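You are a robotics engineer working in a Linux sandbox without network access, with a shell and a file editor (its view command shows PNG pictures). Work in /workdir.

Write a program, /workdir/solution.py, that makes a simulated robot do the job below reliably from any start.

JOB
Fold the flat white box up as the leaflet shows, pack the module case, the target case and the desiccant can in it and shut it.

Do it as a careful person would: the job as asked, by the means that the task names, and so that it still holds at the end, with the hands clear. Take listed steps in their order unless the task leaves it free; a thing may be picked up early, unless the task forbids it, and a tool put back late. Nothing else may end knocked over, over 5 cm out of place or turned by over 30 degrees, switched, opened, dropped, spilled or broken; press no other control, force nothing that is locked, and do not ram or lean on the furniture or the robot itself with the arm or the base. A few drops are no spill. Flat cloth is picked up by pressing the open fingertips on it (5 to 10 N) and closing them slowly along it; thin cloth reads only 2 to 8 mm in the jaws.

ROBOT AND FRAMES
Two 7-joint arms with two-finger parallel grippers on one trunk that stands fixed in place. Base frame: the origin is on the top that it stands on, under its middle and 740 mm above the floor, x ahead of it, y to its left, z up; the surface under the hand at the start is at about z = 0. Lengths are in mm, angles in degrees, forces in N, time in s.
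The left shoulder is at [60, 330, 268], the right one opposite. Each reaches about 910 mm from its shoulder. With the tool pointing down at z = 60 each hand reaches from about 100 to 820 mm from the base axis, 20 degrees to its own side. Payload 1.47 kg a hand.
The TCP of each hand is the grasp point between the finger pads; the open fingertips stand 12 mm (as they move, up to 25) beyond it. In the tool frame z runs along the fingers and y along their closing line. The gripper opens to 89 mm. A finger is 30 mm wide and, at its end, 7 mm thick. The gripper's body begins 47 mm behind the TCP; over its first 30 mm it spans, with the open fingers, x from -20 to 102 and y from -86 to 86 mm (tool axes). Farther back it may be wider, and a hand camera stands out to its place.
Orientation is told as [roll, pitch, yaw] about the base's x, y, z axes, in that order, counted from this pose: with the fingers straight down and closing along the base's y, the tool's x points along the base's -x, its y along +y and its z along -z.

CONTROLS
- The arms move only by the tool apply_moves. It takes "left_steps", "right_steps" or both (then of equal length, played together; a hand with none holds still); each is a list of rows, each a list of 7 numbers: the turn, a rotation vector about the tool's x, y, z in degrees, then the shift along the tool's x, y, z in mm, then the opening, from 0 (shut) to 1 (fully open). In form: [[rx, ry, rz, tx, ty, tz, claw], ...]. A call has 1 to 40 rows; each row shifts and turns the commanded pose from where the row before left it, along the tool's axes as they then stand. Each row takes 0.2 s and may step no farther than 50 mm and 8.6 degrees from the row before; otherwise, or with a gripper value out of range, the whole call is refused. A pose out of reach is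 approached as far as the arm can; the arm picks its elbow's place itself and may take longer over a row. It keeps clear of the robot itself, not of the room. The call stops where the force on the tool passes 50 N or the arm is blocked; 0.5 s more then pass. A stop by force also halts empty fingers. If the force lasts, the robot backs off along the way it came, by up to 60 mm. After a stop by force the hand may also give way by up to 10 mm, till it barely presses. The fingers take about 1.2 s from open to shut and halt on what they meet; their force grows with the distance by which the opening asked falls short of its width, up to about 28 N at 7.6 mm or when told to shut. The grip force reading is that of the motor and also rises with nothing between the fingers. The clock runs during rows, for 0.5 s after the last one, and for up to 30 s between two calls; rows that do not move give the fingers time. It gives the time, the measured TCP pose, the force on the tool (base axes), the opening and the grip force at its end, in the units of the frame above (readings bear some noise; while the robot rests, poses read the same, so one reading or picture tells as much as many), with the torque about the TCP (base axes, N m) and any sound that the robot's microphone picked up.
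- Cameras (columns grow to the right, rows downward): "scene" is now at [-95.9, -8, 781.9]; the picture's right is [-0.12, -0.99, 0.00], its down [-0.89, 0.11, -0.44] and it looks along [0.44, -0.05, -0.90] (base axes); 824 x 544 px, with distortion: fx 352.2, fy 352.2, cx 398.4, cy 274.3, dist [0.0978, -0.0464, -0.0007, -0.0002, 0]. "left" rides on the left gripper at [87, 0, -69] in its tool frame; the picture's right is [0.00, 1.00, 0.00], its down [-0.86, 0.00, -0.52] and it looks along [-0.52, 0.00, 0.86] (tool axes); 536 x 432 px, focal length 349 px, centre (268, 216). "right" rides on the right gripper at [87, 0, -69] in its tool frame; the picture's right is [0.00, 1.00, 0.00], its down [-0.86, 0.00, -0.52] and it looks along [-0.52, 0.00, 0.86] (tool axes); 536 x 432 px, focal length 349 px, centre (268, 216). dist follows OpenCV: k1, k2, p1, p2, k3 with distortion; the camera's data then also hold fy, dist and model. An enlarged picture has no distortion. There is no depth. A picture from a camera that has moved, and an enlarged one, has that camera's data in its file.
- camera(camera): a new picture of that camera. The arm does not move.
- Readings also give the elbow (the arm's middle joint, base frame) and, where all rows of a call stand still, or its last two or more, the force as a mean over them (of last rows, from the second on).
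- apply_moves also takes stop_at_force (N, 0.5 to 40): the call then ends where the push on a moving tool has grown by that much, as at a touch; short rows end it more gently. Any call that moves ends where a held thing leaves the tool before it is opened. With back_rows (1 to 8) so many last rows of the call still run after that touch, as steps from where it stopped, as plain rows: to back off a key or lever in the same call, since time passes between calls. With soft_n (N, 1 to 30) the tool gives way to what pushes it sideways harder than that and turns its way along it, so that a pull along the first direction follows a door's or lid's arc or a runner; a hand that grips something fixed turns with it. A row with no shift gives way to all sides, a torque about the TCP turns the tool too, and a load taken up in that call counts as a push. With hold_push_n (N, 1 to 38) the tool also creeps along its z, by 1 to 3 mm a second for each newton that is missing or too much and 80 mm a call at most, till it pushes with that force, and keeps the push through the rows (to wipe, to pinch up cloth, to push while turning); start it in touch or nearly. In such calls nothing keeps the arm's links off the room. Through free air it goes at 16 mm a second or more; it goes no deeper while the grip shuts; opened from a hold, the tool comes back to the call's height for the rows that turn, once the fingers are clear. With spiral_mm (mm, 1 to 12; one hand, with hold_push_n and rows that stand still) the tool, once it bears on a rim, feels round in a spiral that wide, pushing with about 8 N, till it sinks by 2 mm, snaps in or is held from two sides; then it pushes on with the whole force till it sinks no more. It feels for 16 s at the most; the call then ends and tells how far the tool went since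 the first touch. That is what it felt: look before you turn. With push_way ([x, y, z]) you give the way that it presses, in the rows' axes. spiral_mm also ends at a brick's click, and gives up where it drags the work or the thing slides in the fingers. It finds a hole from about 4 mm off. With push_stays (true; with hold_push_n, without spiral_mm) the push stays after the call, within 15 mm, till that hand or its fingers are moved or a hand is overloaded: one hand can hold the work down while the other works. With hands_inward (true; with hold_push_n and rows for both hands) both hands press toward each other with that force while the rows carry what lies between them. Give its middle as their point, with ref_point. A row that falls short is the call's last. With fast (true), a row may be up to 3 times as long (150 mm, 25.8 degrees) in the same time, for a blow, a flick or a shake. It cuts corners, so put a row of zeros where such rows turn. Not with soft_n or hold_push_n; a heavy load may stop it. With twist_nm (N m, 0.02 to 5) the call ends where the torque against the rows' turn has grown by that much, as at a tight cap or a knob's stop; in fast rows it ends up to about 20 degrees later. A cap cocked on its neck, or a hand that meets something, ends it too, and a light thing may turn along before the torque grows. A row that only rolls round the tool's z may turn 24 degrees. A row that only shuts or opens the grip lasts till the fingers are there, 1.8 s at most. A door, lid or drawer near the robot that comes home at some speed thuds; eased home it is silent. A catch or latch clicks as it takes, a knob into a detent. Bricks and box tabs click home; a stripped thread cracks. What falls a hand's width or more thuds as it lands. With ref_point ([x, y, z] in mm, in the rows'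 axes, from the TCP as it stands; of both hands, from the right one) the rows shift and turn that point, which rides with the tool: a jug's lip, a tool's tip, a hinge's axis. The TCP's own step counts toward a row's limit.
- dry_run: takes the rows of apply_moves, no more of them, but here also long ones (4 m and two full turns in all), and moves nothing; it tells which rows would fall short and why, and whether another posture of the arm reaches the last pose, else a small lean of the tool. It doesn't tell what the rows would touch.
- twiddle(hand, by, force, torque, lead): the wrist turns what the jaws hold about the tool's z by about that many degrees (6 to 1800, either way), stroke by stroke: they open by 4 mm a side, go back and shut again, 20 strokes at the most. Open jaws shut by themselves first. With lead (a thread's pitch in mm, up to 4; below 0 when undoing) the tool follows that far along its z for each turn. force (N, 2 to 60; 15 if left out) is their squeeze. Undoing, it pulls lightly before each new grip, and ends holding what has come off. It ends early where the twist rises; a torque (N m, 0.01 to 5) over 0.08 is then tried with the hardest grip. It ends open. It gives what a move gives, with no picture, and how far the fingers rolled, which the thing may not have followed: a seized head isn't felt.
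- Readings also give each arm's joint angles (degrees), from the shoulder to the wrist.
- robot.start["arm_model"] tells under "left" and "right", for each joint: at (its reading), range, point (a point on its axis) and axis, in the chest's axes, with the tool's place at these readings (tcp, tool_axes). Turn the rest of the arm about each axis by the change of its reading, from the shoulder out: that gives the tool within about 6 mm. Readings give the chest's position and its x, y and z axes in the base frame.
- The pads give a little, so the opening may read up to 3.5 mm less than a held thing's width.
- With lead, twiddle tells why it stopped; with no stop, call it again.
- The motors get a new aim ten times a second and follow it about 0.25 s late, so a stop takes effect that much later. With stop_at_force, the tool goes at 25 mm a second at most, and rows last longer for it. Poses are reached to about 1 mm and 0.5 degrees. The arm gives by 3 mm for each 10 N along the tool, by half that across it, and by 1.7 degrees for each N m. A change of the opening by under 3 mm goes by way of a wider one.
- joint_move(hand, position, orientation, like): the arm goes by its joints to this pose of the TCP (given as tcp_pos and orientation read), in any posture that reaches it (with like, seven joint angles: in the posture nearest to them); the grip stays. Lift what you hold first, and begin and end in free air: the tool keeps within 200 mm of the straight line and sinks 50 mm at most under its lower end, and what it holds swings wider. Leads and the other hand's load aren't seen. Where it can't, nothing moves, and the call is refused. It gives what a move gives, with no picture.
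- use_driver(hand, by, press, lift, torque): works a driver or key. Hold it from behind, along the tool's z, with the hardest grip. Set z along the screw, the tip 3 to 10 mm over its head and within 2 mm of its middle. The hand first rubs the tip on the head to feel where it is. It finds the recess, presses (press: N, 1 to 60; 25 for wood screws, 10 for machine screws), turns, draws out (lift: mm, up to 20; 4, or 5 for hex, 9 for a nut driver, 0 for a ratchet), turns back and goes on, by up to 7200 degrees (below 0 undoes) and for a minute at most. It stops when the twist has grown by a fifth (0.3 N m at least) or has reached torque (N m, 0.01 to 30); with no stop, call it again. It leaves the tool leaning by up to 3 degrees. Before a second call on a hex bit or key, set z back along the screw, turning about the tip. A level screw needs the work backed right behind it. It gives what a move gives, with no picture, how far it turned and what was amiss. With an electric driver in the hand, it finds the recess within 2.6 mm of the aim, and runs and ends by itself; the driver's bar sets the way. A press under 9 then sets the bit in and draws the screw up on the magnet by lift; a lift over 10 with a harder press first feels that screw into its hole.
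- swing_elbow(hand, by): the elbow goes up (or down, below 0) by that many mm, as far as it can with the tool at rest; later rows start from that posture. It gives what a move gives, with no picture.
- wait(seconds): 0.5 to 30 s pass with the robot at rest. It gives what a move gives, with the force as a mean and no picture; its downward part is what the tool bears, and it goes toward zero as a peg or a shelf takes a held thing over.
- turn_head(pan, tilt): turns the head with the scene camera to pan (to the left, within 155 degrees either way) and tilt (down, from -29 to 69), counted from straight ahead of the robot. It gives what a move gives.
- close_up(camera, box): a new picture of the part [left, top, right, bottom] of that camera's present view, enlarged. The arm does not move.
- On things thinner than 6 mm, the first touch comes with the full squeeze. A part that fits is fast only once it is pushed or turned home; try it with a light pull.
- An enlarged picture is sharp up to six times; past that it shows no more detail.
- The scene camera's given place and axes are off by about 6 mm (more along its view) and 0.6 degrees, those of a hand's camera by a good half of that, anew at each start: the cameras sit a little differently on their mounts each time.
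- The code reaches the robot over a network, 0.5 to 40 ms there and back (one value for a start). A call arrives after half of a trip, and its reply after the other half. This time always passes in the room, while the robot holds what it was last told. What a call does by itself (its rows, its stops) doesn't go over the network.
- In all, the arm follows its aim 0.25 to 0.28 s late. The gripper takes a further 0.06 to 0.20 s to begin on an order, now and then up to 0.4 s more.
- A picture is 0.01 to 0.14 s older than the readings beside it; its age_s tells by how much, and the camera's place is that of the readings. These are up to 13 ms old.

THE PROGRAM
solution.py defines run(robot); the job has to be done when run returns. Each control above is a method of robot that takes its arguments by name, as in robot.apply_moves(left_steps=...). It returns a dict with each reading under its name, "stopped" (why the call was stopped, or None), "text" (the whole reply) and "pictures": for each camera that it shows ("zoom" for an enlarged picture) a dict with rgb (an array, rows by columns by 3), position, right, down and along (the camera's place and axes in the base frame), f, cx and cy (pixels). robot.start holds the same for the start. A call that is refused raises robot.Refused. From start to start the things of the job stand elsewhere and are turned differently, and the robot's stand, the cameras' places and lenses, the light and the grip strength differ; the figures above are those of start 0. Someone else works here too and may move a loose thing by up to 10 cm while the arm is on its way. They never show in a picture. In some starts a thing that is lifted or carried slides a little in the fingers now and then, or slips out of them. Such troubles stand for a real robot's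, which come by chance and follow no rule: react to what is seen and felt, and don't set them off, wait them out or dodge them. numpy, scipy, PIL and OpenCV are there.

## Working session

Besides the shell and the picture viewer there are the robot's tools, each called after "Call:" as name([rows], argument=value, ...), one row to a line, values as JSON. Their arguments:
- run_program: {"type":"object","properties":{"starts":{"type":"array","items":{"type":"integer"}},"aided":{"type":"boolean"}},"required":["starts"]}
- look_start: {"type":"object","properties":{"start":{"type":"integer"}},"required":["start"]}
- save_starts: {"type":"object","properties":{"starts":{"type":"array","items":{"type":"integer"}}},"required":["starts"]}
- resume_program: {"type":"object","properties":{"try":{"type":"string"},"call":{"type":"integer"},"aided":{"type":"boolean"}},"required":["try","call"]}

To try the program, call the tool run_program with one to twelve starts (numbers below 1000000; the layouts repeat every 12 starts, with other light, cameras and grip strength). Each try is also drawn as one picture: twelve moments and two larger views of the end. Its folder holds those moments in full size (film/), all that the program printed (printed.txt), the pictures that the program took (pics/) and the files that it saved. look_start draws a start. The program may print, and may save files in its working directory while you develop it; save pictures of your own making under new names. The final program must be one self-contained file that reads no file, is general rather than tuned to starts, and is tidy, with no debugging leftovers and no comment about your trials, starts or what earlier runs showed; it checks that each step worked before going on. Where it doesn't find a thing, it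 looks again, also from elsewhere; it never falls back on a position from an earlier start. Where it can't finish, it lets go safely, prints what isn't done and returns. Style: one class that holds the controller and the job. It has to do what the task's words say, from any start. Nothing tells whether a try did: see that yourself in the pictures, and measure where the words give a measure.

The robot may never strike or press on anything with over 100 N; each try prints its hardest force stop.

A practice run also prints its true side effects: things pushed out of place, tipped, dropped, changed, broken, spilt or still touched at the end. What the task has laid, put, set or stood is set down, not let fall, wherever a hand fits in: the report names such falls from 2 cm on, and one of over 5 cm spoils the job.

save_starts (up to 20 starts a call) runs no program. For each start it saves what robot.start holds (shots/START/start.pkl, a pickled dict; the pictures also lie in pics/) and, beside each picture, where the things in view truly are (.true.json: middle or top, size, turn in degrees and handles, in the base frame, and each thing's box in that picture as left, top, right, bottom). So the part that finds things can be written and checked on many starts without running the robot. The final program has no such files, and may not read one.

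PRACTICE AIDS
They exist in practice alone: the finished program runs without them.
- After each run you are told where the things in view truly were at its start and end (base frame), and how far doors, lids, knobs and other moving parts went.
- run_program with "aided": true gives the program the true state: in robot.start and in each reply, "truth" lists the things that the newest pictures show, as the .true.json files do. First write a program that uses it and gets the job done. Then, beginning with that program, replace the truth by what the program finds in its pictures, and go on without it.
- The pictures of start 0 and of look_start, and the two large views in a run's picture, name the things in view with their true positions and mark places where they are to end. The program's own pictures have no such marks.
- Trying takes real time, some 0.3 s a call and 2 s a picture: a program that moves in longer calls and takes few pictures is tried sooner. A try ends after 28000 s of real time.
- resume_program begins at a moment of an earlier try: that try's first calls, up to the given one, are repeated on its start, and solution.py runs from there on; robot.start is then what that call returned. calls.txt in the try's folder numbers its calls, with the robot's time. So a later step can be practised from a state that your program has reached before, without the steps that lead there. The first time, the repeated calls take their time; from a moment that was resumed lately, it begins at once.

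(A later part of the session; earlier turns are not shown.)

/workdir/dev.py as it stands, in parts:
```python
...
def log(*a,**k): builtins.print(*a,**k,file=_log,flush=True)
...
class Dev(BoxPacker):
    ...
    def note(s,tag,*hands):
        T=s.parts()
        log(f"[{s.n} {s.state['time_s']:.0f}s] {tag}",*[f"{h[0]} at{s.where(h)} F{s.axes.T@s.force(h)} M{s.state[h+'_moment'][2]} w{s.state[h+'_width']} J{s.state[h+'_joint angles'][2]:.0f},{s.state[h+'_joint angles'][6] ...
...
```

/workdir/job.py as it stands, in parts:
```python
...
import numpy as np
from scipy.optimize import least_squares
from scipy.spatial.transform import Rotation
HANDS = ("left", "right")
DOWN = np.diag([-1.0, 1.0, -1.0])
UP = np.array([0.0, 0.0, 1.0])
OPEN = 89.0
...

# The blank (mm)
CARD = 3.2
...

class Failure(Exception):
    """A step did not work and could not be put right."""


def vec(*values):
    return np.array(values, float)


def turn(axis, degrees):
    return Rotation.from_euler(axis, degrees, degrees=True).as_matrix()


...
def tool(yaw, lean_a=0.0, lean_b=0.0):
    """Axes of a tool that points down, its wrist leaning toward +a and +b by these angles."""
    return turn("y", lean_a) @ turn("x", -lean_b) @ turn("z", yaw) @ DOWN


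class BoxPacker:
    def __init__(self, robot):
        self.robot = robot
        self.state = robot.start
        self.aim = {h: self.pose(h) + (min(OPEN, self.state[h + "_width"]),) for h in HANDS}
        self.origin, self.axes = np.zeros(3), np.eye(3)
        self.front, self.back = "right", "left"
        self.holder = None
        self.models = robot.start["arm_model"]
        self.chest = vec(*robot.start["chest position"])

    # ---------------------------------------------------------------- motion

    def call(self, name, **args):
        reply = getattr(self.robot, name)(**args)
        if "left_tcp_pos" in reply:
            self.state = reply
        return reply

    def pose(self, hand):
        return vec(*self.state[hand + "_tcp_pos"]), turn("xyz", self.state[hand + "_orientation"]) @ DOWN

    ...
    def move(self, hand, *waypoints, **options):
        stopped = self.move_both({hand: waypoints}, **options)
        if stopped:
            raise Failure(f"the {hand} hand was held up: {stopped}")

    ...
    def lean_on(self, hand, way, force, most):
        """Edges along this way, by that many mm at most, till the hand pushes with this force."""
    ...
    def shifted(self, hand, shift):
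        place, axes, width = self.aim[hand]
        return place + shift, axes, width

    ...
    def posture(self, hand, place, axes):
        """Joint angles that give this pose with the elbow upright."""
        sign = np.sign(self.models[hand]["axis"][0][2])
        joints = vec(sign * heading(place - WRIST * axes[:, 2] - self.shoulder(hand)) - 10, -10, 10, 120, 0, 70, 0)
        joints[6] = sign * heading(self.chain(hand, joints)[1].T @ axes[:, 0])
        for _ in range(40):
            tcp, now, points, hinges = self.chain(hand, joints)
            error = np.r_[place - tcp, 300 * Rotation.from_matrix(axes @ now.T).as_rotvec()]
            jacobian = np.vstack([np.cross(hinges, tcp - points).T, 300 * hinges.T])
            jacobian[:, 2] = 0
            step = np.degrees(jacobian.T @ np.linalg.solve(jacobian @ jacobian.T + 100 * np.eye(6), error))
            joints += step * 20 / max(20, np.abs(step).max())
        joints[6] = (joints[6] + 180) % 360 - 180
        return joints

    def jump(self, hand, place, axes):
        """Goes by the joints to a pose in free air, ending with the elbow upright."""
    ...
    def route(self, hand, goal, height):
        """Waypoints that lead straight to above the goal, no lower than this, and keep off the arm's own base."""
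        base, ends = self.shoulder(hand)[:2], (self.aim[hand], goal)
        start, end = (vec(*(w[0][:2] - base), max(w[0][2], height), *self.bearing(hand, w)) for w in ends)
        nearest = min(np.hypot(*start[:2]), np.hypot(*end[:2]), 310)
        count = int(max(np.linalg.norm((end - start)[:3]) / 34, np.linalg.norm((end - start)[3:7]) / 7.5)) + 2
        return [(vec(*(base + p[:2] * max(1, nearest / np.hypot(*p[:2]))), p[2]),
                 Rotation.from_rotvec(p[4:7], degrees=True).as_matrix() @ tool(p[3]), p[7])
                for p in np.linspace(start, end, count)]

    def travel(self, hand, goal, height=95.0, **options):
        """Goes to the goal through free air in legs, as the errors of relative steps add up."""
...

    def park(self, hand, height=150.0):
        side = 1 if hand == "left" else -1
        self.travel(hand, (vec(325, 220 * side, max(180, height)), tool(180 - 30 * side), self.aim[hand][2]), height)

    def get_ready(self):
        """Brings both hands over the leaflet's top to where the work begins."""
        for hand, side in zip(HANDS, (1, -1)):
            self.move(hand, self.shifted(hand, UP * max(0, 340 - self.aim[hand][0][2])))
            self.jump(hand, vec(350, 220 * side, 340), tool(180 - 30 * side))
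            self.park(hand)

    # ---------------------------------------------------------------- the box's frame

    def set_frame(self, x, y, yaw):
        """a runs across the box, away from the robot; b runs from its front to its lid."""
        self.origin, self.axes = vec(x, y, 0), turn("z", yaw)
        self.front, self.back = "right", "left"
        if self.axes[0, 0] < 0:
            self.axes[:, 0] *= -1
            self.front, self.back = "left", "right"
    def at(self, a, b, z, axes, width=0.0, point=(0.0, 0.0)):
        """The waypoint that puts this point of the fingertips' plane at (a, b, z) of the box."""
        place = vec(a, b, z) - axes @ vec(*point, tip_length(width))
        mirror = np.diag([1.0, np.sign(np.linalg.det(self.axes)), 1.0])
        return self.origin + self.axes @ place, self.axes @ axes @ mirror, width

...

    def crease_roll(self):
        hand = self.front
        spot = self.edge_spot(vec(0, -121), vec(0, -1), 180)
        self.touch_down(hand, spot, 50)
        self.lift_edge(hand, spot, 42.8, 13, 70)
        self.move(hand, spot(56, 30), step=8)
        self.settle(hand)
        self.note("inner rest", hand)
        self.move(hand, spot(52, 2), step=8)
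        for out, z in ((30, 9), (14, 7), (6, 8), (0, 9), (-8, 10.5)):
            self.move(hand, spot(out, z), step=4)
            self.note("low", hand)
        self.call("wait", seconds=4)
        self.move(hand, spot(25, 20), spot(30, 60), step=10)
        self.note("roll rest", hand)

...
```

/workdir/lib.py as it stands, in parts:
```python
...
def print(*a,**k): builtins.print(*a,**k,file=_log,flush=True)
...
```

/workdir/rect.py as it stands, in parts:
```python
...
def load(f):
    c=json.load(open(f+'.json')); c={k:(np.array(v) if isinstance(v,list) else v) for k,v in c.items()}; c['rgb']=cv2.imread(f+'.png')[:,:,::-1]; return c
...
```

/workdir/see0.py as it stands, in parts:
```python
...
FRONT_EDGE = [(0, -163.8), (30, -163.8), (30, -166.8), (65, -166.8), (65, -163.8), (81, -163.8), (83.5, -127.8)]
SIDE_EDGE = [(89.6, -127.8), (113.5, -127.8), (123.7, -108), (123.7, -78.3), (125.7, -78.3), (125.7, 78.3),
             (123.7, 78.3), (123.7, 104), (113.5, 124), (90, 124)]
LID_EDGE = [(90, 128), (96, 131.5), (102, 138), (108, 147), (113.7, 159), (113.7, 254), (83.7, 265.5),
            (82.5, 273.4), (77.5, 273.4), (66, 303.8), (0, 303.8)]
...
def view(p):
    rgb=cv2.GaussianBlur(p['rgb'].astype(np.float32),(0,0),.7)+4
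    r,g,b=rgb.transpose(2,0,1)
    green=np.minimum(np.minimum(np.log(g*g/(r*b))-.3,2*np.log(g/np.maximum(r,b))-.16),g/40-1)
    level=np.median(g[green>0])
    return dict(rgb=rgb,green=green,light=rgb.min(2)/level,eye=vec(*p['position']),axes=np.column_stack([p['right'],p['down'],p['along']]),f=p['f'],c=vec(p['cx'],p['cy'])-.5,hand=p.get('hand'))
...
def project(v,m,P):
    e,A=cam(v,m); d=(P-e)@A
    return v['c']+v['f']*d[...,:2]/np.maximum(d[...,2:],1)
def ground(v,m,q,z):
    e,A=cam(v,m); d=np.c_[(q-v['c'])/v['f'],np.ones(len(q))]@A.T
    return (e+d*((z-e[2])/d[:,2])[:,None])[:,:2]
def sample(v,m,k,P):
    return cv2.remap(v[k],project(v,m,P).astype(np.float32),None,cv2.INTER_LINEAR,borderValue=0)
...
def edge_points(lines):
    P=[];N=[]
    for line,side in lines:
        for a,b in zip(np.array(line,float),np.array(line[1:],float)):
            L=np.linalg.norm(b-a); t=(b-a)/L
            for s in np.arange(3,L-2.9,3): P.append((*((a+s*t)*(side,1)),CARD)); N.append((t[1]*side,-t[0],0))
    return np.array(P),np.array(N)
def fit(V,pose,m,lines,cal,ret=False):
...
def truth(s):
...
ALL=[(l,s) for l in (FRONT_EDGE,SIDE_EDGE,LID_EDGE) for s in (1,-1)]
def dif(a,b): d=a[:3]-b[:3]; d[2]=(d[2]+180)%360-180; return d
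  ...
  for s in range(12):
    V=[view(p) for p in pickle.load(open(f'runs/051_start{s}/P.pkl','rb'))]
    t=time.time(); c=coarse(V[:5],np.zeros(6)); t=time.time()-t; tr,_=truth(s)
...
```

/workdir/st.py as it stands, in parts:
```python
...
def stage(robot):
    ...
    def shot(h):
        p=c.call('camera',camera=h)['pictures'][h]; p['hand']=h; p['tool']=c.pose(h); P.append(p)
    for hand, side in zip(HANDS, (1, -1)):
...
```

```bash
cd /workdir && cat > t2.py <<'E'
from see0 import *
R=np.load('res.npy')
for line in (FRONT_EDGE,SIDE_EDGE,LID_EDGE):
  for a,b in zip(line,line[1:]):
    o=[]
    for side in (1,-1):
        P,N=edge_points([([a,b],side)])
        if not len(P): continue
        r=[R[(abs(R[:,:2]-p[:2]).sum(1)<1e-6),4] for p in P]; n=max(1,len(r)//3)
        o.append((np.median(np.concatenate(r[:n])),np.median(np.concatenate(r[-n:]))))
    if o: print(a,b,np.array(o).ravel())
E
python3 t2.py
```

```text
(0, -163.8) (30, -163.8) [0.27 0.26 0.29 0.26]
(30, -166.8) (65, -166.8) [0.21 0.25 0.28 0.43]
(65, -163.8) (81, -163.8) [0.3  0.13 0.43 0.35]
(81, -163.8) (83.5, -127.8) [-0.04  0.17 -0.03  0.19]
(89.6, -127.8) (113.5, -127.8) [0.49 0.46 0.45 0.45]
(113.5, -127.8) (123.7, -108) [0.23 0.1  0.33 0.19]
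(123.7, -108) (123.7, -78.3) [-0.07 -0.09 -0.01 -0.1 ]
(125.7, -78.3) (125.7, 78.3) [-0.13 -0.1  -0.12 -0.18]
(123.7, 78.3) (123.7, 104) [-0.07 -0.02 -0.21 -0.04]
(123.7, 104) (113.5, 124) [0.17 0.28 0.05 0.21]
(113.5, 124) (90, 124) [0.22 0.06 0.26 0.28]
(90, 128) (96, 131.5) [-0.59 -0.59 -0.72 -0.72]
(96, 131.5) (102, 138) [-1.26 -1.26 -1.42 -1.42]
(102, 138) (108, 147) [-1.43 -1.38 -1.51 -1.52]
(108, 147) (113.7, 159) [-1.4  -1.22 -1.37 -1.19]
(113.7, 159) (113.7, 254) [-0.44 -0.48 -0.46 -0.37]
(113.7, 254) (83.7, 265.5) [0.4  0.55 0.23 0.51]
(83.7, 265.5) (82.5, 273.4) [-0.36 -0.36  0.13  0.13]
(77.5, 273.4) (66, 303.8) [-0.04 -0.12 -0.04 -0.2 ]
(66, 303.8) (0, 303.8) [0.14 0.09 0.13 0.08]
```

```bash
cd /workdir && sed -i 's/LID_EDGE = \[(90, 128), (96, 131.5), (102, 138), (108, 147), (113.7, 159), (113.7, 254), (83.7, 265.5),/LID_EDGE = [(90, 128.6), (95.3, 132.4), (101, 139), (106.7, 147.7), (113.3, 160.5), (113.3, 254.5), (83.7, 266),/; s/-163.8/-164/g; s/-166.8/-167/g; s/(89.6, -127.8), (113.5, -127.8)/(89.6, -128.2), (113.5, -128.2)/' see0.py && cat > t3.py <<'E'
import see0
from see0 import *
src=open('see0.py').read()
for s in range(12):
    V=[view(p) for p in pickle.load(open(f'runs/051_start{s}/P.pkl','rb'))]; tr,_=truth(s)
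    x,n,e=fit(V[4:],tr,np.zeros(6),ALL,True)
    # free per-view camera against truth
    o=[]
    for v in V[4:]:
        P,N=edge_points(ALL); R=4; ss=np.linspace(-R,R,41); W=lambda Q: Q@turn('z',x[2]).T+(x[0],x[1],0)
        Q=W(P[:,None]+ss[:,None]*N[:,None]); g=sample(v,x[3:],'green',Q); l=sample(v,x[3:],'light',Q)
        drop=l[:,:-2]-l[:,2:]; w=np.maximum(drop-.6*drop.max(1,keepdims=True),0)+1e-9
        ok=(g[:,-1]>0)&(g[:,0]<0)&(l[:,0]>1.4*l[:,-1]); off=(w*ss[1:-1]).sum(1)/w.sum(1)
        q=project(v,x[3:],W(P+off[:,None]*N))[ok]
        f=lambda m:(((ground(v,m,q,P[ok,2])-tr[:2])@turn('z',tr[2])[:2,:2]-P[ok,:2])*N[ok,:2]).sum(1)
        o.append(least_squares(f,x[3:],loss='soft_l1',f_scale=.4).x)
    print(s,dif(x,tr),round(e,2),[round(p['age_s'],2) for p in pickle.load(open(f'runs/051_start{s}/P.pkl','rb'))[4:]])
    if s in(0,1,10): print(np.array(o),x[3:])
E
python3 t3.py
```

```text
0 [-0.59 -1.81  0.09] 0.16 [0.02, 0.03, 0.03, 0.03]
[[-2.93  0.68  5.26 -0.05  0.29  0.13]
 [ 1.31  1.87  3.26  0.23  0.01  0.13]
 [-2.44  5.37  5.46  0.35  0.35  0.25]
 [-1.89  2.15  4.15  0.08  0.18  0.19]] [-0.31  3.31  4.13  0.22  0.19  0.09]
1 [-1.62  1.91 -0.23] 0.21 [0.08, 0.07, 0.06, 0.08]
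[[ 2.18 -5.78  6.38 -0.28  0.14  0.  ]
 [ 4.45 -2.34  6.47 -0.12 -0.25 -0.24]
 [ 1.45 -2.37  2.99  0.27 -0.04 -0.12]
 [ 2.65 -3.22  3.98 -0.01  0.12 -0.09]] [ 1.98 -2.7   4.65 -0.04 -0.08  0.12]
2 [ 1.01 -0.04 -0.18] 0.2 [0.1, 0.1, 0.12, 0.1]
3 [ 0.81  1.32 -0.12] 0.22 [0.05, 0.03, 0.05, 0.03]
4 [-0.13 -1.06  0.11] 0.15 [0.05, 0.02, 0.04, 0.04]
5 [-0.69  0.05  0.12] 0.2 [0.03, 0.05, 0.03, 0.04]
6 [-0.4  -1.41  0.25] 0.14 [0.04, 0.03, 0.04, 0.03]
7 [-0.4  -0.93  0.1 ] 0.28 [0.03, 0.03, 0.04, 0.04]
8 [ 0.16 -1.23  0.21] 0.21 [0.05, 0.04, 0.05, 0.03]
9 [-0.49  0.82 -0.11] 0.26 [0.12, 0.1, 0.1, 0.11]
10 [ 0.57 -1.64 -0.22] 0.16 [0.04, 0.04, 0.05, 0.03]
[[-3.68  0.32  0.51 -0.07  0.23 -0.13]
 [ 1.23  2.12 -1.01  0.29 -0.07 -0.17]
 [-1.79  5.59  0.48  0.38  0.18 -0.08]
 [-2.59  1.97 -0.29  0.08  0.15 -0.09]] [-0.85  3.21 -0.15  0.23  0.12  0.1 ]
11 [ 0.91 -1.13 -0.1 ] 0.19 [0.11, 0.12, 0.12, 0.1]
```

```bash
cd /workdir && cat > t4.py <<'E'
from see0 import *
ITEMS={'module case':(20,(88,40)),'target case':(22,(56,36)),'desiccant can':(26,(29,29))}
def find(v,m,name):
    z,size=ITEMS[name]; r,g,b=v['rgb'].transpose(2,0,1); out=[]
    mask=(r>1.45*g)&(g>b) if 'can' in name else v['light']>.85
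    for c in cv2.findContours(np.uint8(mask),cv2.RETR_LIST,cv2.CHAIN_APPROX_NONE)[0]:
        if not 30<len(c)<1500 or cv2.contourArea(c,True)>0: continue
        P=np.float32(ground(v,m,c[:,0],z)); mid,(w,h),a=cv2.minAreaRect(P)
        if w<h: w,h,a=h,w,a+90
        if abs(w-size[0])<12 and abs(h-size[1])<10:
            ring=cv2.boxPoints((mid,(w+7,h+7),a)); ring=np.linspace(ring,np.roll(ring,1,0),8)
            col=np.median(sample(v,m,'rgb',np.dstack([ring,0*ring[...,0]+z])).reshape(-1,3),0)
            out.append((vec(*mid,a),w,h,cv2.contourArea(cv2.convexHull(P))/w/h,col))
    return out
S={k:[] for k in ITEMS}
for s in range(12):
    V=[view(p) for p in pickle.load(open(f'runs/051_start{s}/P.pkl','rb'))]; tr,T=truth(s)
    x,n,e=fit(V[4:],tr,np.zeros(6),ALL,True)
    for name in ITEMS:
        t=vec(*T[name]['centre'][:2],T[name]['yaw']) if name in T else vec(145,-510,0); n=0
        for k,v in enumerate(V[1:5]):
            for p,w,h,fill,col in find(v,x[3:],name):
                d=dif(p,t); d[2]=(d[2]+90)%180-90
                if np.hypot(*d[:2])>6: print(s,name,k+1,p,d,round(w),round(h),round(fill,2),col)
                else: S[name].append((*d,w,h,fill,*col)); n+=1
        if not n: print(s,name,'NOT SEEN')
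for k in S: print(k,len(S[k])); print(np.percentile(S[k],[0,10,50,90,100],0))
E
python3 t4.py
```

```text
1 module case 1 [-46.09 -20.17 170.03] [-301.09  543.83    1.03] 91 42 0.67 [65.44 61.87 58.79]
1 module case 2 [ 420.04 -456.89   62.41] [165.04 107.11  73.41] 94 30 0.75 [ 93.04 115.77  91.42]
1 target case 2 [ 465.74 -396.58   84.73] [185.74  13.42  73.73] 65 30 0.74 [ 92.2  114.07  90.88]
1 target case 3 [341.83   2.87 119.59] [ 61.83 412.87 -71.41] 54 32 0.74 [ 79.99 102.11  79.57]
1 desiccant can 2 [ 578.28 -315.55   89.41] [433.28 194.45  89.41] 29 28 0.83 [68.95 83.65 67.61]
1 desiccant can NOT SEEN
2 module case 3 [508.89 158.12 174.04] [ -1.11 241.12  32.04] 99 48 0.81 [89.89 84.11 69.65]
2 target case 3 [ 458.24 -128.48   91.85] [ 71.24 119.52  -3.15] 51 43 0.69 [76.12 93.63 74.12]
2 target case 4 [   8.79 -107.81    8.85] [-378.21  140.19  -86.15] 52 41 0.64 [77.16 98.53 76.36]
2 target case 4 [495.49 -71.63 142.33] [108.49 176.37  47.33] 52 37 0.73 [29.01 27.16 24.45]
3 target case 2 [ 442.68 -103.     83.42] [215.68 233.    20.42] 47 30 0.56 [66.04 74.42 60.91]
3 desiccant can 1 [ 192.77 -422.44   59.39] [  7.77  -1.44 -81.61] 28 19 0.79 [60.83 68.33 54.52]
3 desiccant can 3 [ 191.54 -419.24   89.79] [  6.54   1.76 -51.21] 29 21 0.83 [66.81 67.78 55.  ]
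3 desiccant can NOT SEEN
4 target case 1 [ 160.11 -454.58  128.93] [-299.89 -169.58   73.93] 50 45 0.81 [113.23 145.16 113.83]
4 target case 1 [160.4  -28.26 163.43] [-299.6   256.74  -71.57] 63 28 0.62 [ 92.09 121.1   92.84]
4 target case 1 [ 330.19 -396.25   93.7 ] [-129.81 -111.25   38.7 ] 56 29 0.75 [113.61 141.97 112.56]
4 target case 1 [ 415.46 -111.42   84.81] [-44.54 173.58  29.81] 48 27 0.57 [ 95.79 112.81  92.77]
4 target case 3 [ 285.33 -398.33   12.58] [-174.67 -113.33  -42.42] 48 39 0.76 [114.41 149.39 115.05]
5 module case 1 [ 409.62 -119.81   73.67] [ -3.38 488.19 -53.33] 80 48 0.55 [67.14 87.99 69.54]
5 module case 2 [ 411.51 -116.61   82.84] [ -1.49 491.39 -44.16] 87 34 0.57 [71.7  88.36 73.31]
5 target case 1 [ 140.5  -436.74    7.28] [-226.5    17.26   61.28] 60 26 0.69 [ 88.24 118.04  95.37]
5 target case 1 [ 166.95 -450.62  127.51] [-200.05    3.38    1.51] 51 30 0.75 [ 89.   118.16  95.67]
5 target case 3 [ 263.25 -207.33   61.94] [-103.75  246.67  -64.06] 51 35 0.72 [ 82.06 108.82  87.48]
6 target case 2 [ 469.03 -399.79   68.9 ] [  37.03 -109.79  -47.1 ] 55 26 0.79 [106.98 135.07 109.96]
6 target case 3 [ 317.23 -358.39  100.97] [-114.77  -68.39  -15.03] 52 44 0.89 [103.8  137.69 109.15]
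6 target case 4 [-41.59 157.71  89.29] [-473.59  447.71  -26.71] 49 45 0.57 [90.34 98.   85.56]
7 target case 1 [ -70.62 -376.77  180.  ] [-359.62   -1.77   14.  ] 53 29 0.7 [13.24 13.57 12.13]
7 target case 2 [ 394.3  -446.07   73.91] [105.3  -71.07  87.91] 63 37 0.89 [33.22 33.41 30.92]
7 target case 3 [ 202.96 -459.      1.97] [-86.04 -84.    15.97] 59 45 0.74 [0. 0. 0.]
9 module case 1 [ -60.09 -764.67   90.38] [-512.09 -421.67  -84.62] 100 45 0.66 [96.84 98.1  87.9 ]
10 target case 1 [ -59.71 -379.53  179.54] [-204.71  130.47   -0.46] 57 39 0.62 [19.4  17.42 14.89]
10 target case 1 [ 188.09 -192.23   79.46] [ 43.09 317.77  79.46] 57 35 0.97 [ 68.43  90.61 121.96]
10 target case 2 [ 192.46 -192.78   85.35] [ 47.46 317.22  85.35] 58 30 0.83 [ 53.99  72.31 102.68]
10 target case 4 [ 186.32 -192.64   79.57] [ 41.32 317.36  79.57] 57 35 0.98 [ 69.92  90.46 123.39]
10 target case NOT SEEN
11 module case 1 [-44.99 -24.37 168.81] [-504.99  523.63   -4.19] 87 36 0.67 [52.14 52.52 49.42]
11 module case 1 [ 235.01 -406.26   63.53] [-224.99  141.74   70.53] 84 35 0.67 [ 82.28 107.59  83.74]
11 target case 1 [ 154.47 -499.09  146.29] [  9.47  10.91 -33.71] 58 36 0.97 [ 64.98  83.09 107.56]
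11 target case 2 [ 289.42 -501.29   26.58] [144.42   8.71  26.58] 49 38 0.84 [ 87.89 111.1   86.88]
11 target case 2 [ 317.22 -559.53  179.26] [172.22 -49.53  -0.74] 50 36 0.71 [ 86.63 111.39  86.84]
11 target case 3 [ 274.53 -216.14   46.57] [129.53 293.86  46.57] 56 32 0.66 [74.36 95.77 74.27]
11 target case NOT SEEN
module case 28
[[-4.52 -2.01 -0.43 76.2  36.85  0.82 20.79 22.51 19.33]
 [-1.55 -1.38 -0.4  85.41 37.16  0.96 24.02 24.86 22.49]
 [-0.15 -0.    0.12 89.58 37.62  0.99 32.31 32.51 29.68]
 [ 0.96  3.02  0.46 90.04 38.15  0.99 43.65 44.47 40.6 ]
 [ 2.75  5.27  0.54 90.57 38.9   1.   48.01 45.31 44.81]]
target case 27
[[ -2.89  -2.98  -0.53  47.7   33.38   0.82  44.16  61.07  62.75]
 [ -1.28  -1.64  -0.31  56.26  34.09   0.87  47.34  68.68  87.65]
 [ -0.34  -0.41   0.24  57.21  35.06   0.97  66.11  87.11 111.64]
 [  1.34   1.67   0.55  61.24  39.1    0.99  87.57 108.17 136.54]
 [  2.58   5.08   0.68  62.28  41.39   0.99  95.11 110.45 147.7 ]]
desiccant can 28
[[ -0.81  -2.59 -71.3   27.44  20.49   0.79  61.03  69.61  58.42]
 [ -0.5   -1.85 -52.9   27.75  26.67   0.79  65.63  86.41  67.65]
 [  0.55  -0.22  -0.39  28.87  27.44   0.8   72.7   91.9   75.08]
 [  1.9    1.29  73.91  30.01  27.94   0.82  91.69 112.37  89.81]
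 [  2.29   4.36  82.97  33.04  28.45   0.83 110.38 130.85 103.53]]
```

```bash
cd /workdir && cp job.py job_v2.py && python3 - <<'E'
s=open('job.py').read()
head=s[:s.index("    # ---------------------------------------------------------------- motion")]
motion=s[s.index("    # ---------------------------------------------------------------- motion"):s.index("    # ---------------------------------------------------------------- the box's frame")]
rest=s[s.index("    def crease_roll"):]
import re
motion=re.sub(r"    def lean_on.*?return False\n\n","",motion,flags=re.S)
motion=motion[:motion.index("    def park(")]
motion=motion.replace('''        return vec(*self.state[hand + "_tcp_pos"]), turn("xyz", self.state[hand + "_orientation"]) @ DOWN''','''        return self.bias[hand] + self.state[hand + "_tcp_pos"], turn("xyz", self.state[hand + "_orientation"]) @ DOWN''')
motion=motion.replace('''            joints += step * 20 / max(20, np.abs(step).max())
''','''            joints += step * 20 / max(20, np.abs(step).max())
            if np.abs(step).max() < 0.1:
                break
''')
motion=motion.replace('''        nearest = min(np.hypot(*start[:2]), np.hypot(*end[:2]), 310)
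''','')
motion=motion.replace('''        return [(vec(*(base + p[:2] * max(1, nearest''','''        radii = np.linspace(min(np.hypot(*start[:2]), 310), min(np.hypot(*end[:2]), 310), count)
        return [(vec(*(base + p[:2] * max(1, radius''').replace("for p in np.linspace(start, end, count)]","for p, radius in zip(np.linspace(start, end, count), radii)]")
motion+='''    def park(self, hand, height=130.0):
        """Brings the hand, open, to where it waits with its camera on the work place."""
        place, yaw = PARK[hand]
        if np.linalg.norm(self.aim[hand][0] - place) > 5:
            self.travel(hand, (vec(*place), tool(yaw), OPEN), height)

    def give_way(self):
        """Lifts the left hand clear of all that the right one may have to reach."""
        if self.aim["left"][0][2] < 320:
            self.park("left")
            self.travel("left", (vec(*ASIDE), tool(PARK["left"][1]), 0.0))

'''
head=head[:head.index("# The blank (mm)")]+'''# The blank (mm); a runs across it and b from its front to its lid, both from the middle of the floor
CARD = 3.2
SIDE = 86.6
END = 81.6
WALL = 39.1
EAR = 78.3
WING = 82.5
LID = 152.8
LID_TOP = 222.2
LID_PLANE = 87.0
RIM = WALL + CARD / 2
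FRONT_EDGE = [(0, -164), (30, -164), (30, -167), (65, -167), (65, -164), (81, -164), (83.5, -127.8)]
SIDE_EDGE = [(89.6, -128.2), (113.5, -128.2), (123.7, -108), (123.7, -78.3), (125.7, -78.3), (125.7, 78.3),
             (123.7, 78.3), (123.7, 104), (113.5, 124), (90, 124)]
LID_EDGE = [(90, 128.6), (95.3, 132.4), (101, 139), (106.7, 147.7), (113.3, 160.5), (113.3, 254.5), (83.7, 266),
            (82.5, 273.4), (77.5, 273.4), (66, 303.8), (0, 303.8)]
TRAY_EDGE = [(0, -83.2), (88.5, -83.2), (88.5, 78)]

# Places (mm)
WORK = (245.0, 15.0)
ASIDE = (350.0, 370.0, 340.0)
PARK = {"left": ((320.0, 330.0, 180.0), 245), "right": ((320.0, -220.0, 180.0), 110)}
CELL = 2.0
TABLE = np.dstack(np.meshgrid(np.arange(-200, 700, CELL), np.arange(-800, 600, CELL), indexing="ij"))


'''+head[head.index("class Failure"):]
head=head[:head.index("class BoxPacker")]+'''def raised(points, z):
    """Points of the table's plane, lifted to this height."""
    return np.insert(np.asarray(points, float), 2, z, axis=-1)


def placed(points, pose):
    """Points of a thing's own plane, for the thing at this (x, y, yaw)."""
    return np.asarray(points) @ turn("z", pose[2])[:2, :2].T + pose[:2]


def along_edges(*edges):
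    """Points and outward normals along these (corners, side), where side -1 mirrors the corners."""
    points, normals = [], []
    for corners, side in edges:
        for start, end in zip(np.array(corners), np.array(corners[1:])):
            length = np.linalg.norm(end - start)
            way = (end - start) / length
            for step in np.arange(3, length - 2.9, 3):
                points.append((start + step * way) * (side, 1))
                normals.append((side * way[1], -way[0]))
    return np.array(points), np.array(normals)


def both(corners):
    return (corners, 1), (corners, -1)


def cells(points):
    """The indices of the table's cells under these points."""
    index = np.clip(np.rint((points - TABLE[0, 0]) / CELL), 0, np.array(TABLE.shape[:2]) - 1).astype(int)
    return index[..., 0], index[..., 1]


def distance_to(taken):
    """For each cell of the table, how far the nearest taken one is; below zero inside of them."""
    return CELL * (ndimage.distance_transform_edt(~taken) - ndimage.distance_transform_edt(taken))


def covered(corners):
    """The cells of the table under this polygon."""
    polygon = np.int32(np.column_stack(cells(corners)[::-1]))
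    return cv2.fillPoly(np.zeros(TABLE.shape[:2], np.uint8), [polygon], 1) > 0


def rectangle(length, width):
    return np.array([(1, 1), (-1, 1), (-1, -1), (1, -1)]) * (length / 2, width / 2)


class BoxPacker:
    def __init__(self, robot):
        self.robot = robot
        self.state = robot.start
        self.models = robot.start["arm_model"]
        self.chest = vec(*robot.start["chest position"])
        self.bias = {h: np.zeros(3) for h in HANDS}
        self.mount = {h: np.zeros(6) for h in HANDS}
        self.aim = {h: self.pose(h) + (min(OPEN, self.state[h + "_width"]),) for h in HANDS}
        self.holder = None
        self.box = None
        self.flat_sides = [1, -1]
        self.flat_front = True
        self.tray = False
        self.things = {}
        self.work = self.taken = self.leaflet = None

'''
head=head.replace("from scipy.optimize","from scipy import ndimage\nfrom scipy.optimize")
head=head.replace("# Places (mm)",'''# The things to pack: their size, the size of their label or lid, and their place (a, b) in the box (mm)
THINGS = {"module case": dict(size=(104, 52, 20), face=(89.5, 37.5), home=(-38, 5)),
          "target case": dict(size=(70, 48, 22), face=(57, 34.5), home=(36, -19)),
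          "desiccant can": dict(size=(29, 29, 26), face=(29, 27.5), home=(36, 45))}

# Places (mm)''')
open('p0_head.py','w').write(head); open('p1_motion.py','w').write(motion); open('p4_rest.py','w').write(rest.replace('self.front','"right"').replace('self.back','"left"'))
E
cat > p2_see.py <<'E'
    # ---------------------------------------------------------------- seeing

    def snapshot(self, hand):
        """A picture from the hand's camera; its layer "green" is above zero where it shows the mat."""
        picture = self.call("camera", camera=hand)["pictures"][hand]
        rgb = cv2.GaussianBlur(np.float32(picture["rgb"]), (0, 0), 0.7) + 4
        r, g, b = cv2.split(rgb)
        green = np.minimum.reduce([np.log(g * g / (r * b)) - 0.3, 2 * np.log(g / np.maximum(r, b)) - 0.16, g / 42 - 1])
        level = np.median(g[green > 0]) if (green > 0).mean() > 0.02 else 0.7 * np.median(g)
        return dict(hand=hand, rgb=rgb, green=green, light=rgb.min(2) / level, eye=vec(*picture["position"]),
                    axes=np.column_stack([picture[key] for key in ("right", "down", "along")]),
                    f=picture["f"], centre=vec(picture["cx"], picture["cy"]) - 0.5)

    def look_from(self, x, y, z, yaw=180, lean=0, hand="right"):
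        self.travel(hand, (vec(x, y, z), tool(yaw, lean), OPEN))
        return self.snapshot(hand)

    def camera(self, view):
        mount = self.mount[view["hand"]]
        return (view["eye"] + self.bias[view["hand"]] + view["axes"] @ mount[:3],
                view["axes"] @ Rotation.from_rotvec(mount[3:], degrees=True).as_matrix())

    def project(self, view, points):
        eye, axes = self.camera(view)
        local = (points - eye) @ axes
        return view["centre"] + view["f"] * local[..., :2] / np.maximum(local[..., 2:], 1)

    def cast(self, view, pixels, z):
        """Where the rays through these pixels meet the level z."""
        eye, axes = self.camera(view)
        rays = raised((pixels - view["centre"]) / view["f"], 1) @ axes.T
        return eye[:2] + rays[:, :2] * (z - eye[2]) / np.minimum(rays[:, 2:], -0.01)

    def sample(self, view, layer, points):
        """What a layer of the view holds at these points of the room; zero outside the picture."""
        pixels = np.array(self.project(view, points), np.float32, ndmin=3)
        return cv2.remap(view[layer], pixels, None, cv2.INTER_LINEAR).squeeze()

    def outline(self):
        """Points, normals and the height of those edges of the box that stand out against the mat by now."""
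        if self.tray:
            return *along_edges(*both(TRAY_EDGE)), RIM
        edges = [*both(LID_EDGE), *both(FRONT_EDGE) * self.flat_front, *[(SIDE_EDGE, s) for s in self.flat_sides]]
        return *along_edges(*edges), CARD

    def search_box(self, views):
        """The (x, y, yaw) at which the outline has most card inside it and most mat outside."""
        points, normals, z = self.outline()
        table = raised(TABLE[::2, ::2], z)
        mat = np.any([self.sample(view, "green", table) > 0 for view in views], axis=0)
        card = np.any([self.sample(view, "light", table) > 0.9 for view in views], axis=0) & ~mat
        best = (-np.inf,)
        for yaw in range(-180, 180, 4):
            kernel = np.zeros((171, 171), np.float32)
            for out in (-20, -16, -12, -8, -4, 4, 8, 12, 16, 20):
                index = np.rint(placed(points + out * normals, (0, 0, yaw)) / (2 * CELL)).astype(int) + 85
                np.add.at(kernel, tuple(index.T), -np.sign(out))
            score = cv2.filter2D(np.float32(card) - mat, -1, kernel, borderType=cv2.BORDER_CONSTANT)
            best = max(best, (score.max(), *table.reshape(-1, 3)[score.argmax(), :2], yaw))
        return vec(*best[1:])

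    def edge_pixels(self, view, pose, reach):
        """Where the view shows the outline's points, sought this far to both sides, and which it shows at all."""
        points, normals, z = self.outline()
        steps = np.linspace(-reach, reach, 41)
        across = raised(placed(points[:, None] + steps[:, None] * normals[:, None], pose), z)
        mat = self.sample(view, "green", across) > 0
        inside = raised(placed(points - (reach + 5) * normals, pose), z)
        seen = mat[:, -1] & (np.diff(mat).sum(1) == 1) & (self.sample(view, "light", inside) > 0.6)
        out = reach * (1 - 2 * mat.mean(1, keepdims=True))
        return self.project(view, raised(placed(points + out * normals, pose), z))[seen], seen

    def fit_box(self, views, pose, calibrate=False):
        """Fits the outline to the views, and with it the camera's seat on the hand if asked to.

        Gives the pose and the share of the outline that was seen to agree with it."""
        points, normals, z = self.outline()
        hand = views[0]["hand"]

        def gaps(values):
            if calibrate:
                self.mount[hand] = values[3:].copy()
            corners, ways = placed(points, values[:3]), placed(normals, (0, 0, values[2]))
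            return np.concatenate([((self.cast(view, pixels, z) - corners[seen]) * ways[seen]).sum(1)
                                   for view, (pixels, seen) in zip(views, found)]
                                  + [self.mount[hand] / (8, 8, 8, 0.8, 0.8, 0.8)])

        values = np.r_[pose, self.mount[hand] if calibrate else ()]
        for reach in (14, 8, 5, 4):
            found = [self.edge_pixels(view, values[:3], reach) for view in views]
            values = least_squares(gaps, values, loss="soft_l1", f_scale=reach / 10).x
            agrees = np.abs(gaps(values)[:-6]) < 2
        agreed = np.concatenate([np.flatnonzero(seen) for _, seen in found])[agrees]
        return values[:3], len(set(agreed)) / len(points)

    def above_box(self, ahead, aside):
        """A place for a look, so far from the middle of the box, that is clear of the mast and the leaflet."""
        return np.clip(placed((0, 0 if self.tray else 60), self.box) + (ahead, aside), (230, -130), (330, 210))

    def locate(self):
        """Finds the box anew, from above where it last was or else from elsewhere, and gives that view."""
        self.park("left") if self.box[1] < 60 else self.give_way()
        for elsewhere in SURVEY[:3]:
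            spot = self.above_box(55, 0)
            view = self.look_from(*spot, 300)
            pose, share = self.fit_box([view], self.search_box([view]))
            self.note(f"located {pose} {share:.2f}")
            if share < 0.5:
                self.give_way()
                pose = self.search_box([view, self.look_from(*elsewhere)])
            self.box = pose
            if share >= 0.5 and np.linalg.norm(self.above_box(55, 0) - spot) < 30:
                return view
            self.give_way()
        raise Failure("the box was not found")

    def calibrate(self, hand):
        """Finds how the hand's camera sits from three looks at the blank, and gives the blank's pose in them."""
        views = [self.look_from(*self.above_box(ahead, aside), z, yaw, hand=hand)
                 for ahead, aside, z, yaw in ((20, 60, 200, 270), (55, 0, 290, 180), (20, -70, 200, 100))]
        pose, share = self.fit_box(views, self.box, calibrate=True)
        self.note(f"calibrated {hand} {pose} {share:.2f} {self.mount[hand]}")
        if share < 0.6 or np.abs(self.mount[hand]).max() > 20:
            self.mount[hand] = np.zeros(6)
            raise Failure(f"the {hand} camera's views of the blank do not agree")
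        return pose

    def check_in_place(self):
        """Makes sure that no camera sees the mat where the box is meant to be."""
        points, normals, z = self.outline()
        inside = raised(placed(points - 5 * normals, self.box), z)
        for hand in HANDS:
            if self.mount[hand].any() and (self.sample(self.snapshot(hand), "green", inside) > 0).sum() > 8:
                raise Failure("the box has shifted")

    def spot(self, view, name):
        """The (x, y, yaw) of the thing, if the view shows all of its label or lid."""
        (*_, height), face = THINGS[name]["size"], THINGS[name]["face"]
        r, g, b = cv2.split(view["rgb"])
        can = name == "desiccant can"
        mask = (r > 1.45 * g) & (g > b) if can else (view["light"] > 0.85) & (b < 1.15 * r) & (view["green"] < 0)
        for contour in cv2.findContours(np.uint8(mask), cv2.RETR_LIST, cv2.CHAIN_APPROX_NONE)[0]:
            if cv2.contourArea(contour, oriented=True) > -100:
                continue
            points = np.float32(self.cast(view, contour[:, 0], height))
            middle, size, yaw = cv2.minAreaRect(points)
            if not np.allclose(sorted(size, reverse=True), face, rtol=0.05, atol=2.5):
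                continue
            pose = vec(*middle, yaw + 90 * (size[0] < size[1]))
            corners = placed(rectangle(face[0] + 7, face[1] + 7), pose)
            border = raised(np.linspace(corners, np.roll(corners, 1, axis=0), 8), height)
            red, _, blue = np.median(self.sample(view, "rgb", border), axis=(0, 1))
            dark = np.median(self.sample(view, "light", border)) < 0.5
            filled = cv2.contourArea(cv2.convexHull(points)) / np.prod(size)
            if 0.74 < filled < 0.87 if can else filled > 0.92 and (dark if name == "module case" else blue > 1.25 * red):
                return pose
        return None

    def spot_in(self, views, name):
        """The thing's pose in the nearest of the views that show it."""
        found = [(view, self.spot(view, name)) for view in views]
        found = [(np.linalg.norm(pose[:2] - view["eye"][:2]), *pose) for view, pose in found if pose is not None]
        return vec(*min(found)[1:]) if found else None

    def footprint(self, name, margin=0.0):
        length, width, _ = THINGS[name]["size"]
        return covered(placed(rectangle(length + 2 * margin, width + 2 * margin), self.things[name]))

    def chart(self, views):
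        """Notes which cells of the table are taken by the leaflet and by whatever else has to stay as it is."""
        mat, thin = np.zeros((2, *TABLE.shape[:2]), bool)
        for view in views:
            green = np.uint8(view["green"] > 0)
            gaps = cv2.morphologyEx(green, cv2.MORPH_BLACKHAT, np.ones((9, 9)))
            view["thin"] = np.float32(cv2.dilate(gaps * (cv2.blur(np.float32(gaps), (21, 21)) > 0.07), None))
            mat |= self.sample(view, "green", raised(TABLE, 0)) > 0.05
            thin |= self.sample(view, "thin", raised(TABLE, 1)) > 0.5
        x, y = TABLE.transpose(2, 0, 1)
        mat = ndimage.binary_opening(mat, iterations=2)
        half = np.array(FRONT_EDGE + SIDE_EDGE + LID_EDGE)
        blank = distance_to(covered(placed(np.vstack([half, half[::-1] * (-1, 1)]), self.box))) < 12
        loose = np.any([blank] + [self.footprint(name, 20) for name in self.things], axis=0)
        self.taken = (thin | ~mat) & ~loose & (x > 150) & ((y < 300) | (x > 330))
        on_mat = covered(cv2.convexHull(np.float32(TABLE[mat]))[:, 0])
        self.leaflet = distance_to(distance_to(distance_to(self.taken & on_mat) < -50) < 60)

    def room(self, but=None):
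        """For each cell of the table, how far it is from all that lies there but the box and this thing."""
        return distance_to(np.any([self.taken] + [self.footprint(n) for n in self.things if n != but], axis=0))

    def survey(self):
        """Looks the table over for the blank, the three things and the free room."""
        for hand, place, axes in (("left", ASIDE, tool(PARK["left"][1])), ("right", (400, -380, 340), tool(180))):
            self.move(hand, self.shifted(hand, UP * max(0, 330 - self.aim[hand][0][2]))[:2] + (0.0,))
            self.jump(hand, vec(*place), axes)
        views = [self.look_from(*spot) for spot in SURVEY[4::-1]]
        self.box, _ = self.fit_box(views, self.search_box(views))
        self.box = self.calibrate("right")
        for spot in SURVEY[5:]:
            if any(self.spot_in(views, name) is None for name in THINGS):
                views.append(self.look_from(*spot))
        self.things = {name: self.spot_in(views, name) for name in THINGS}
        for name, pose in self.things.items():
            if pose is None:
                raise Failure(f"the {name} was not found")
        self.chart(views)

E
sed -i 's/^CELL = 2.0/SURVEY = [(370, 150, 340, 180, -8), (370, -110, 340, 180, -8), (400, -380, 340, 180, -8), (480, -160, 340, 180, -22),\n          (480, -440, 340, 180, -22), (330, -540, 340, 180, 0), (400, -250, 340, 270, 0), (400, -450, 340, 90, 0)]\nCELL = 2.0/' p0_head.py
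```

```text
(no output)
```

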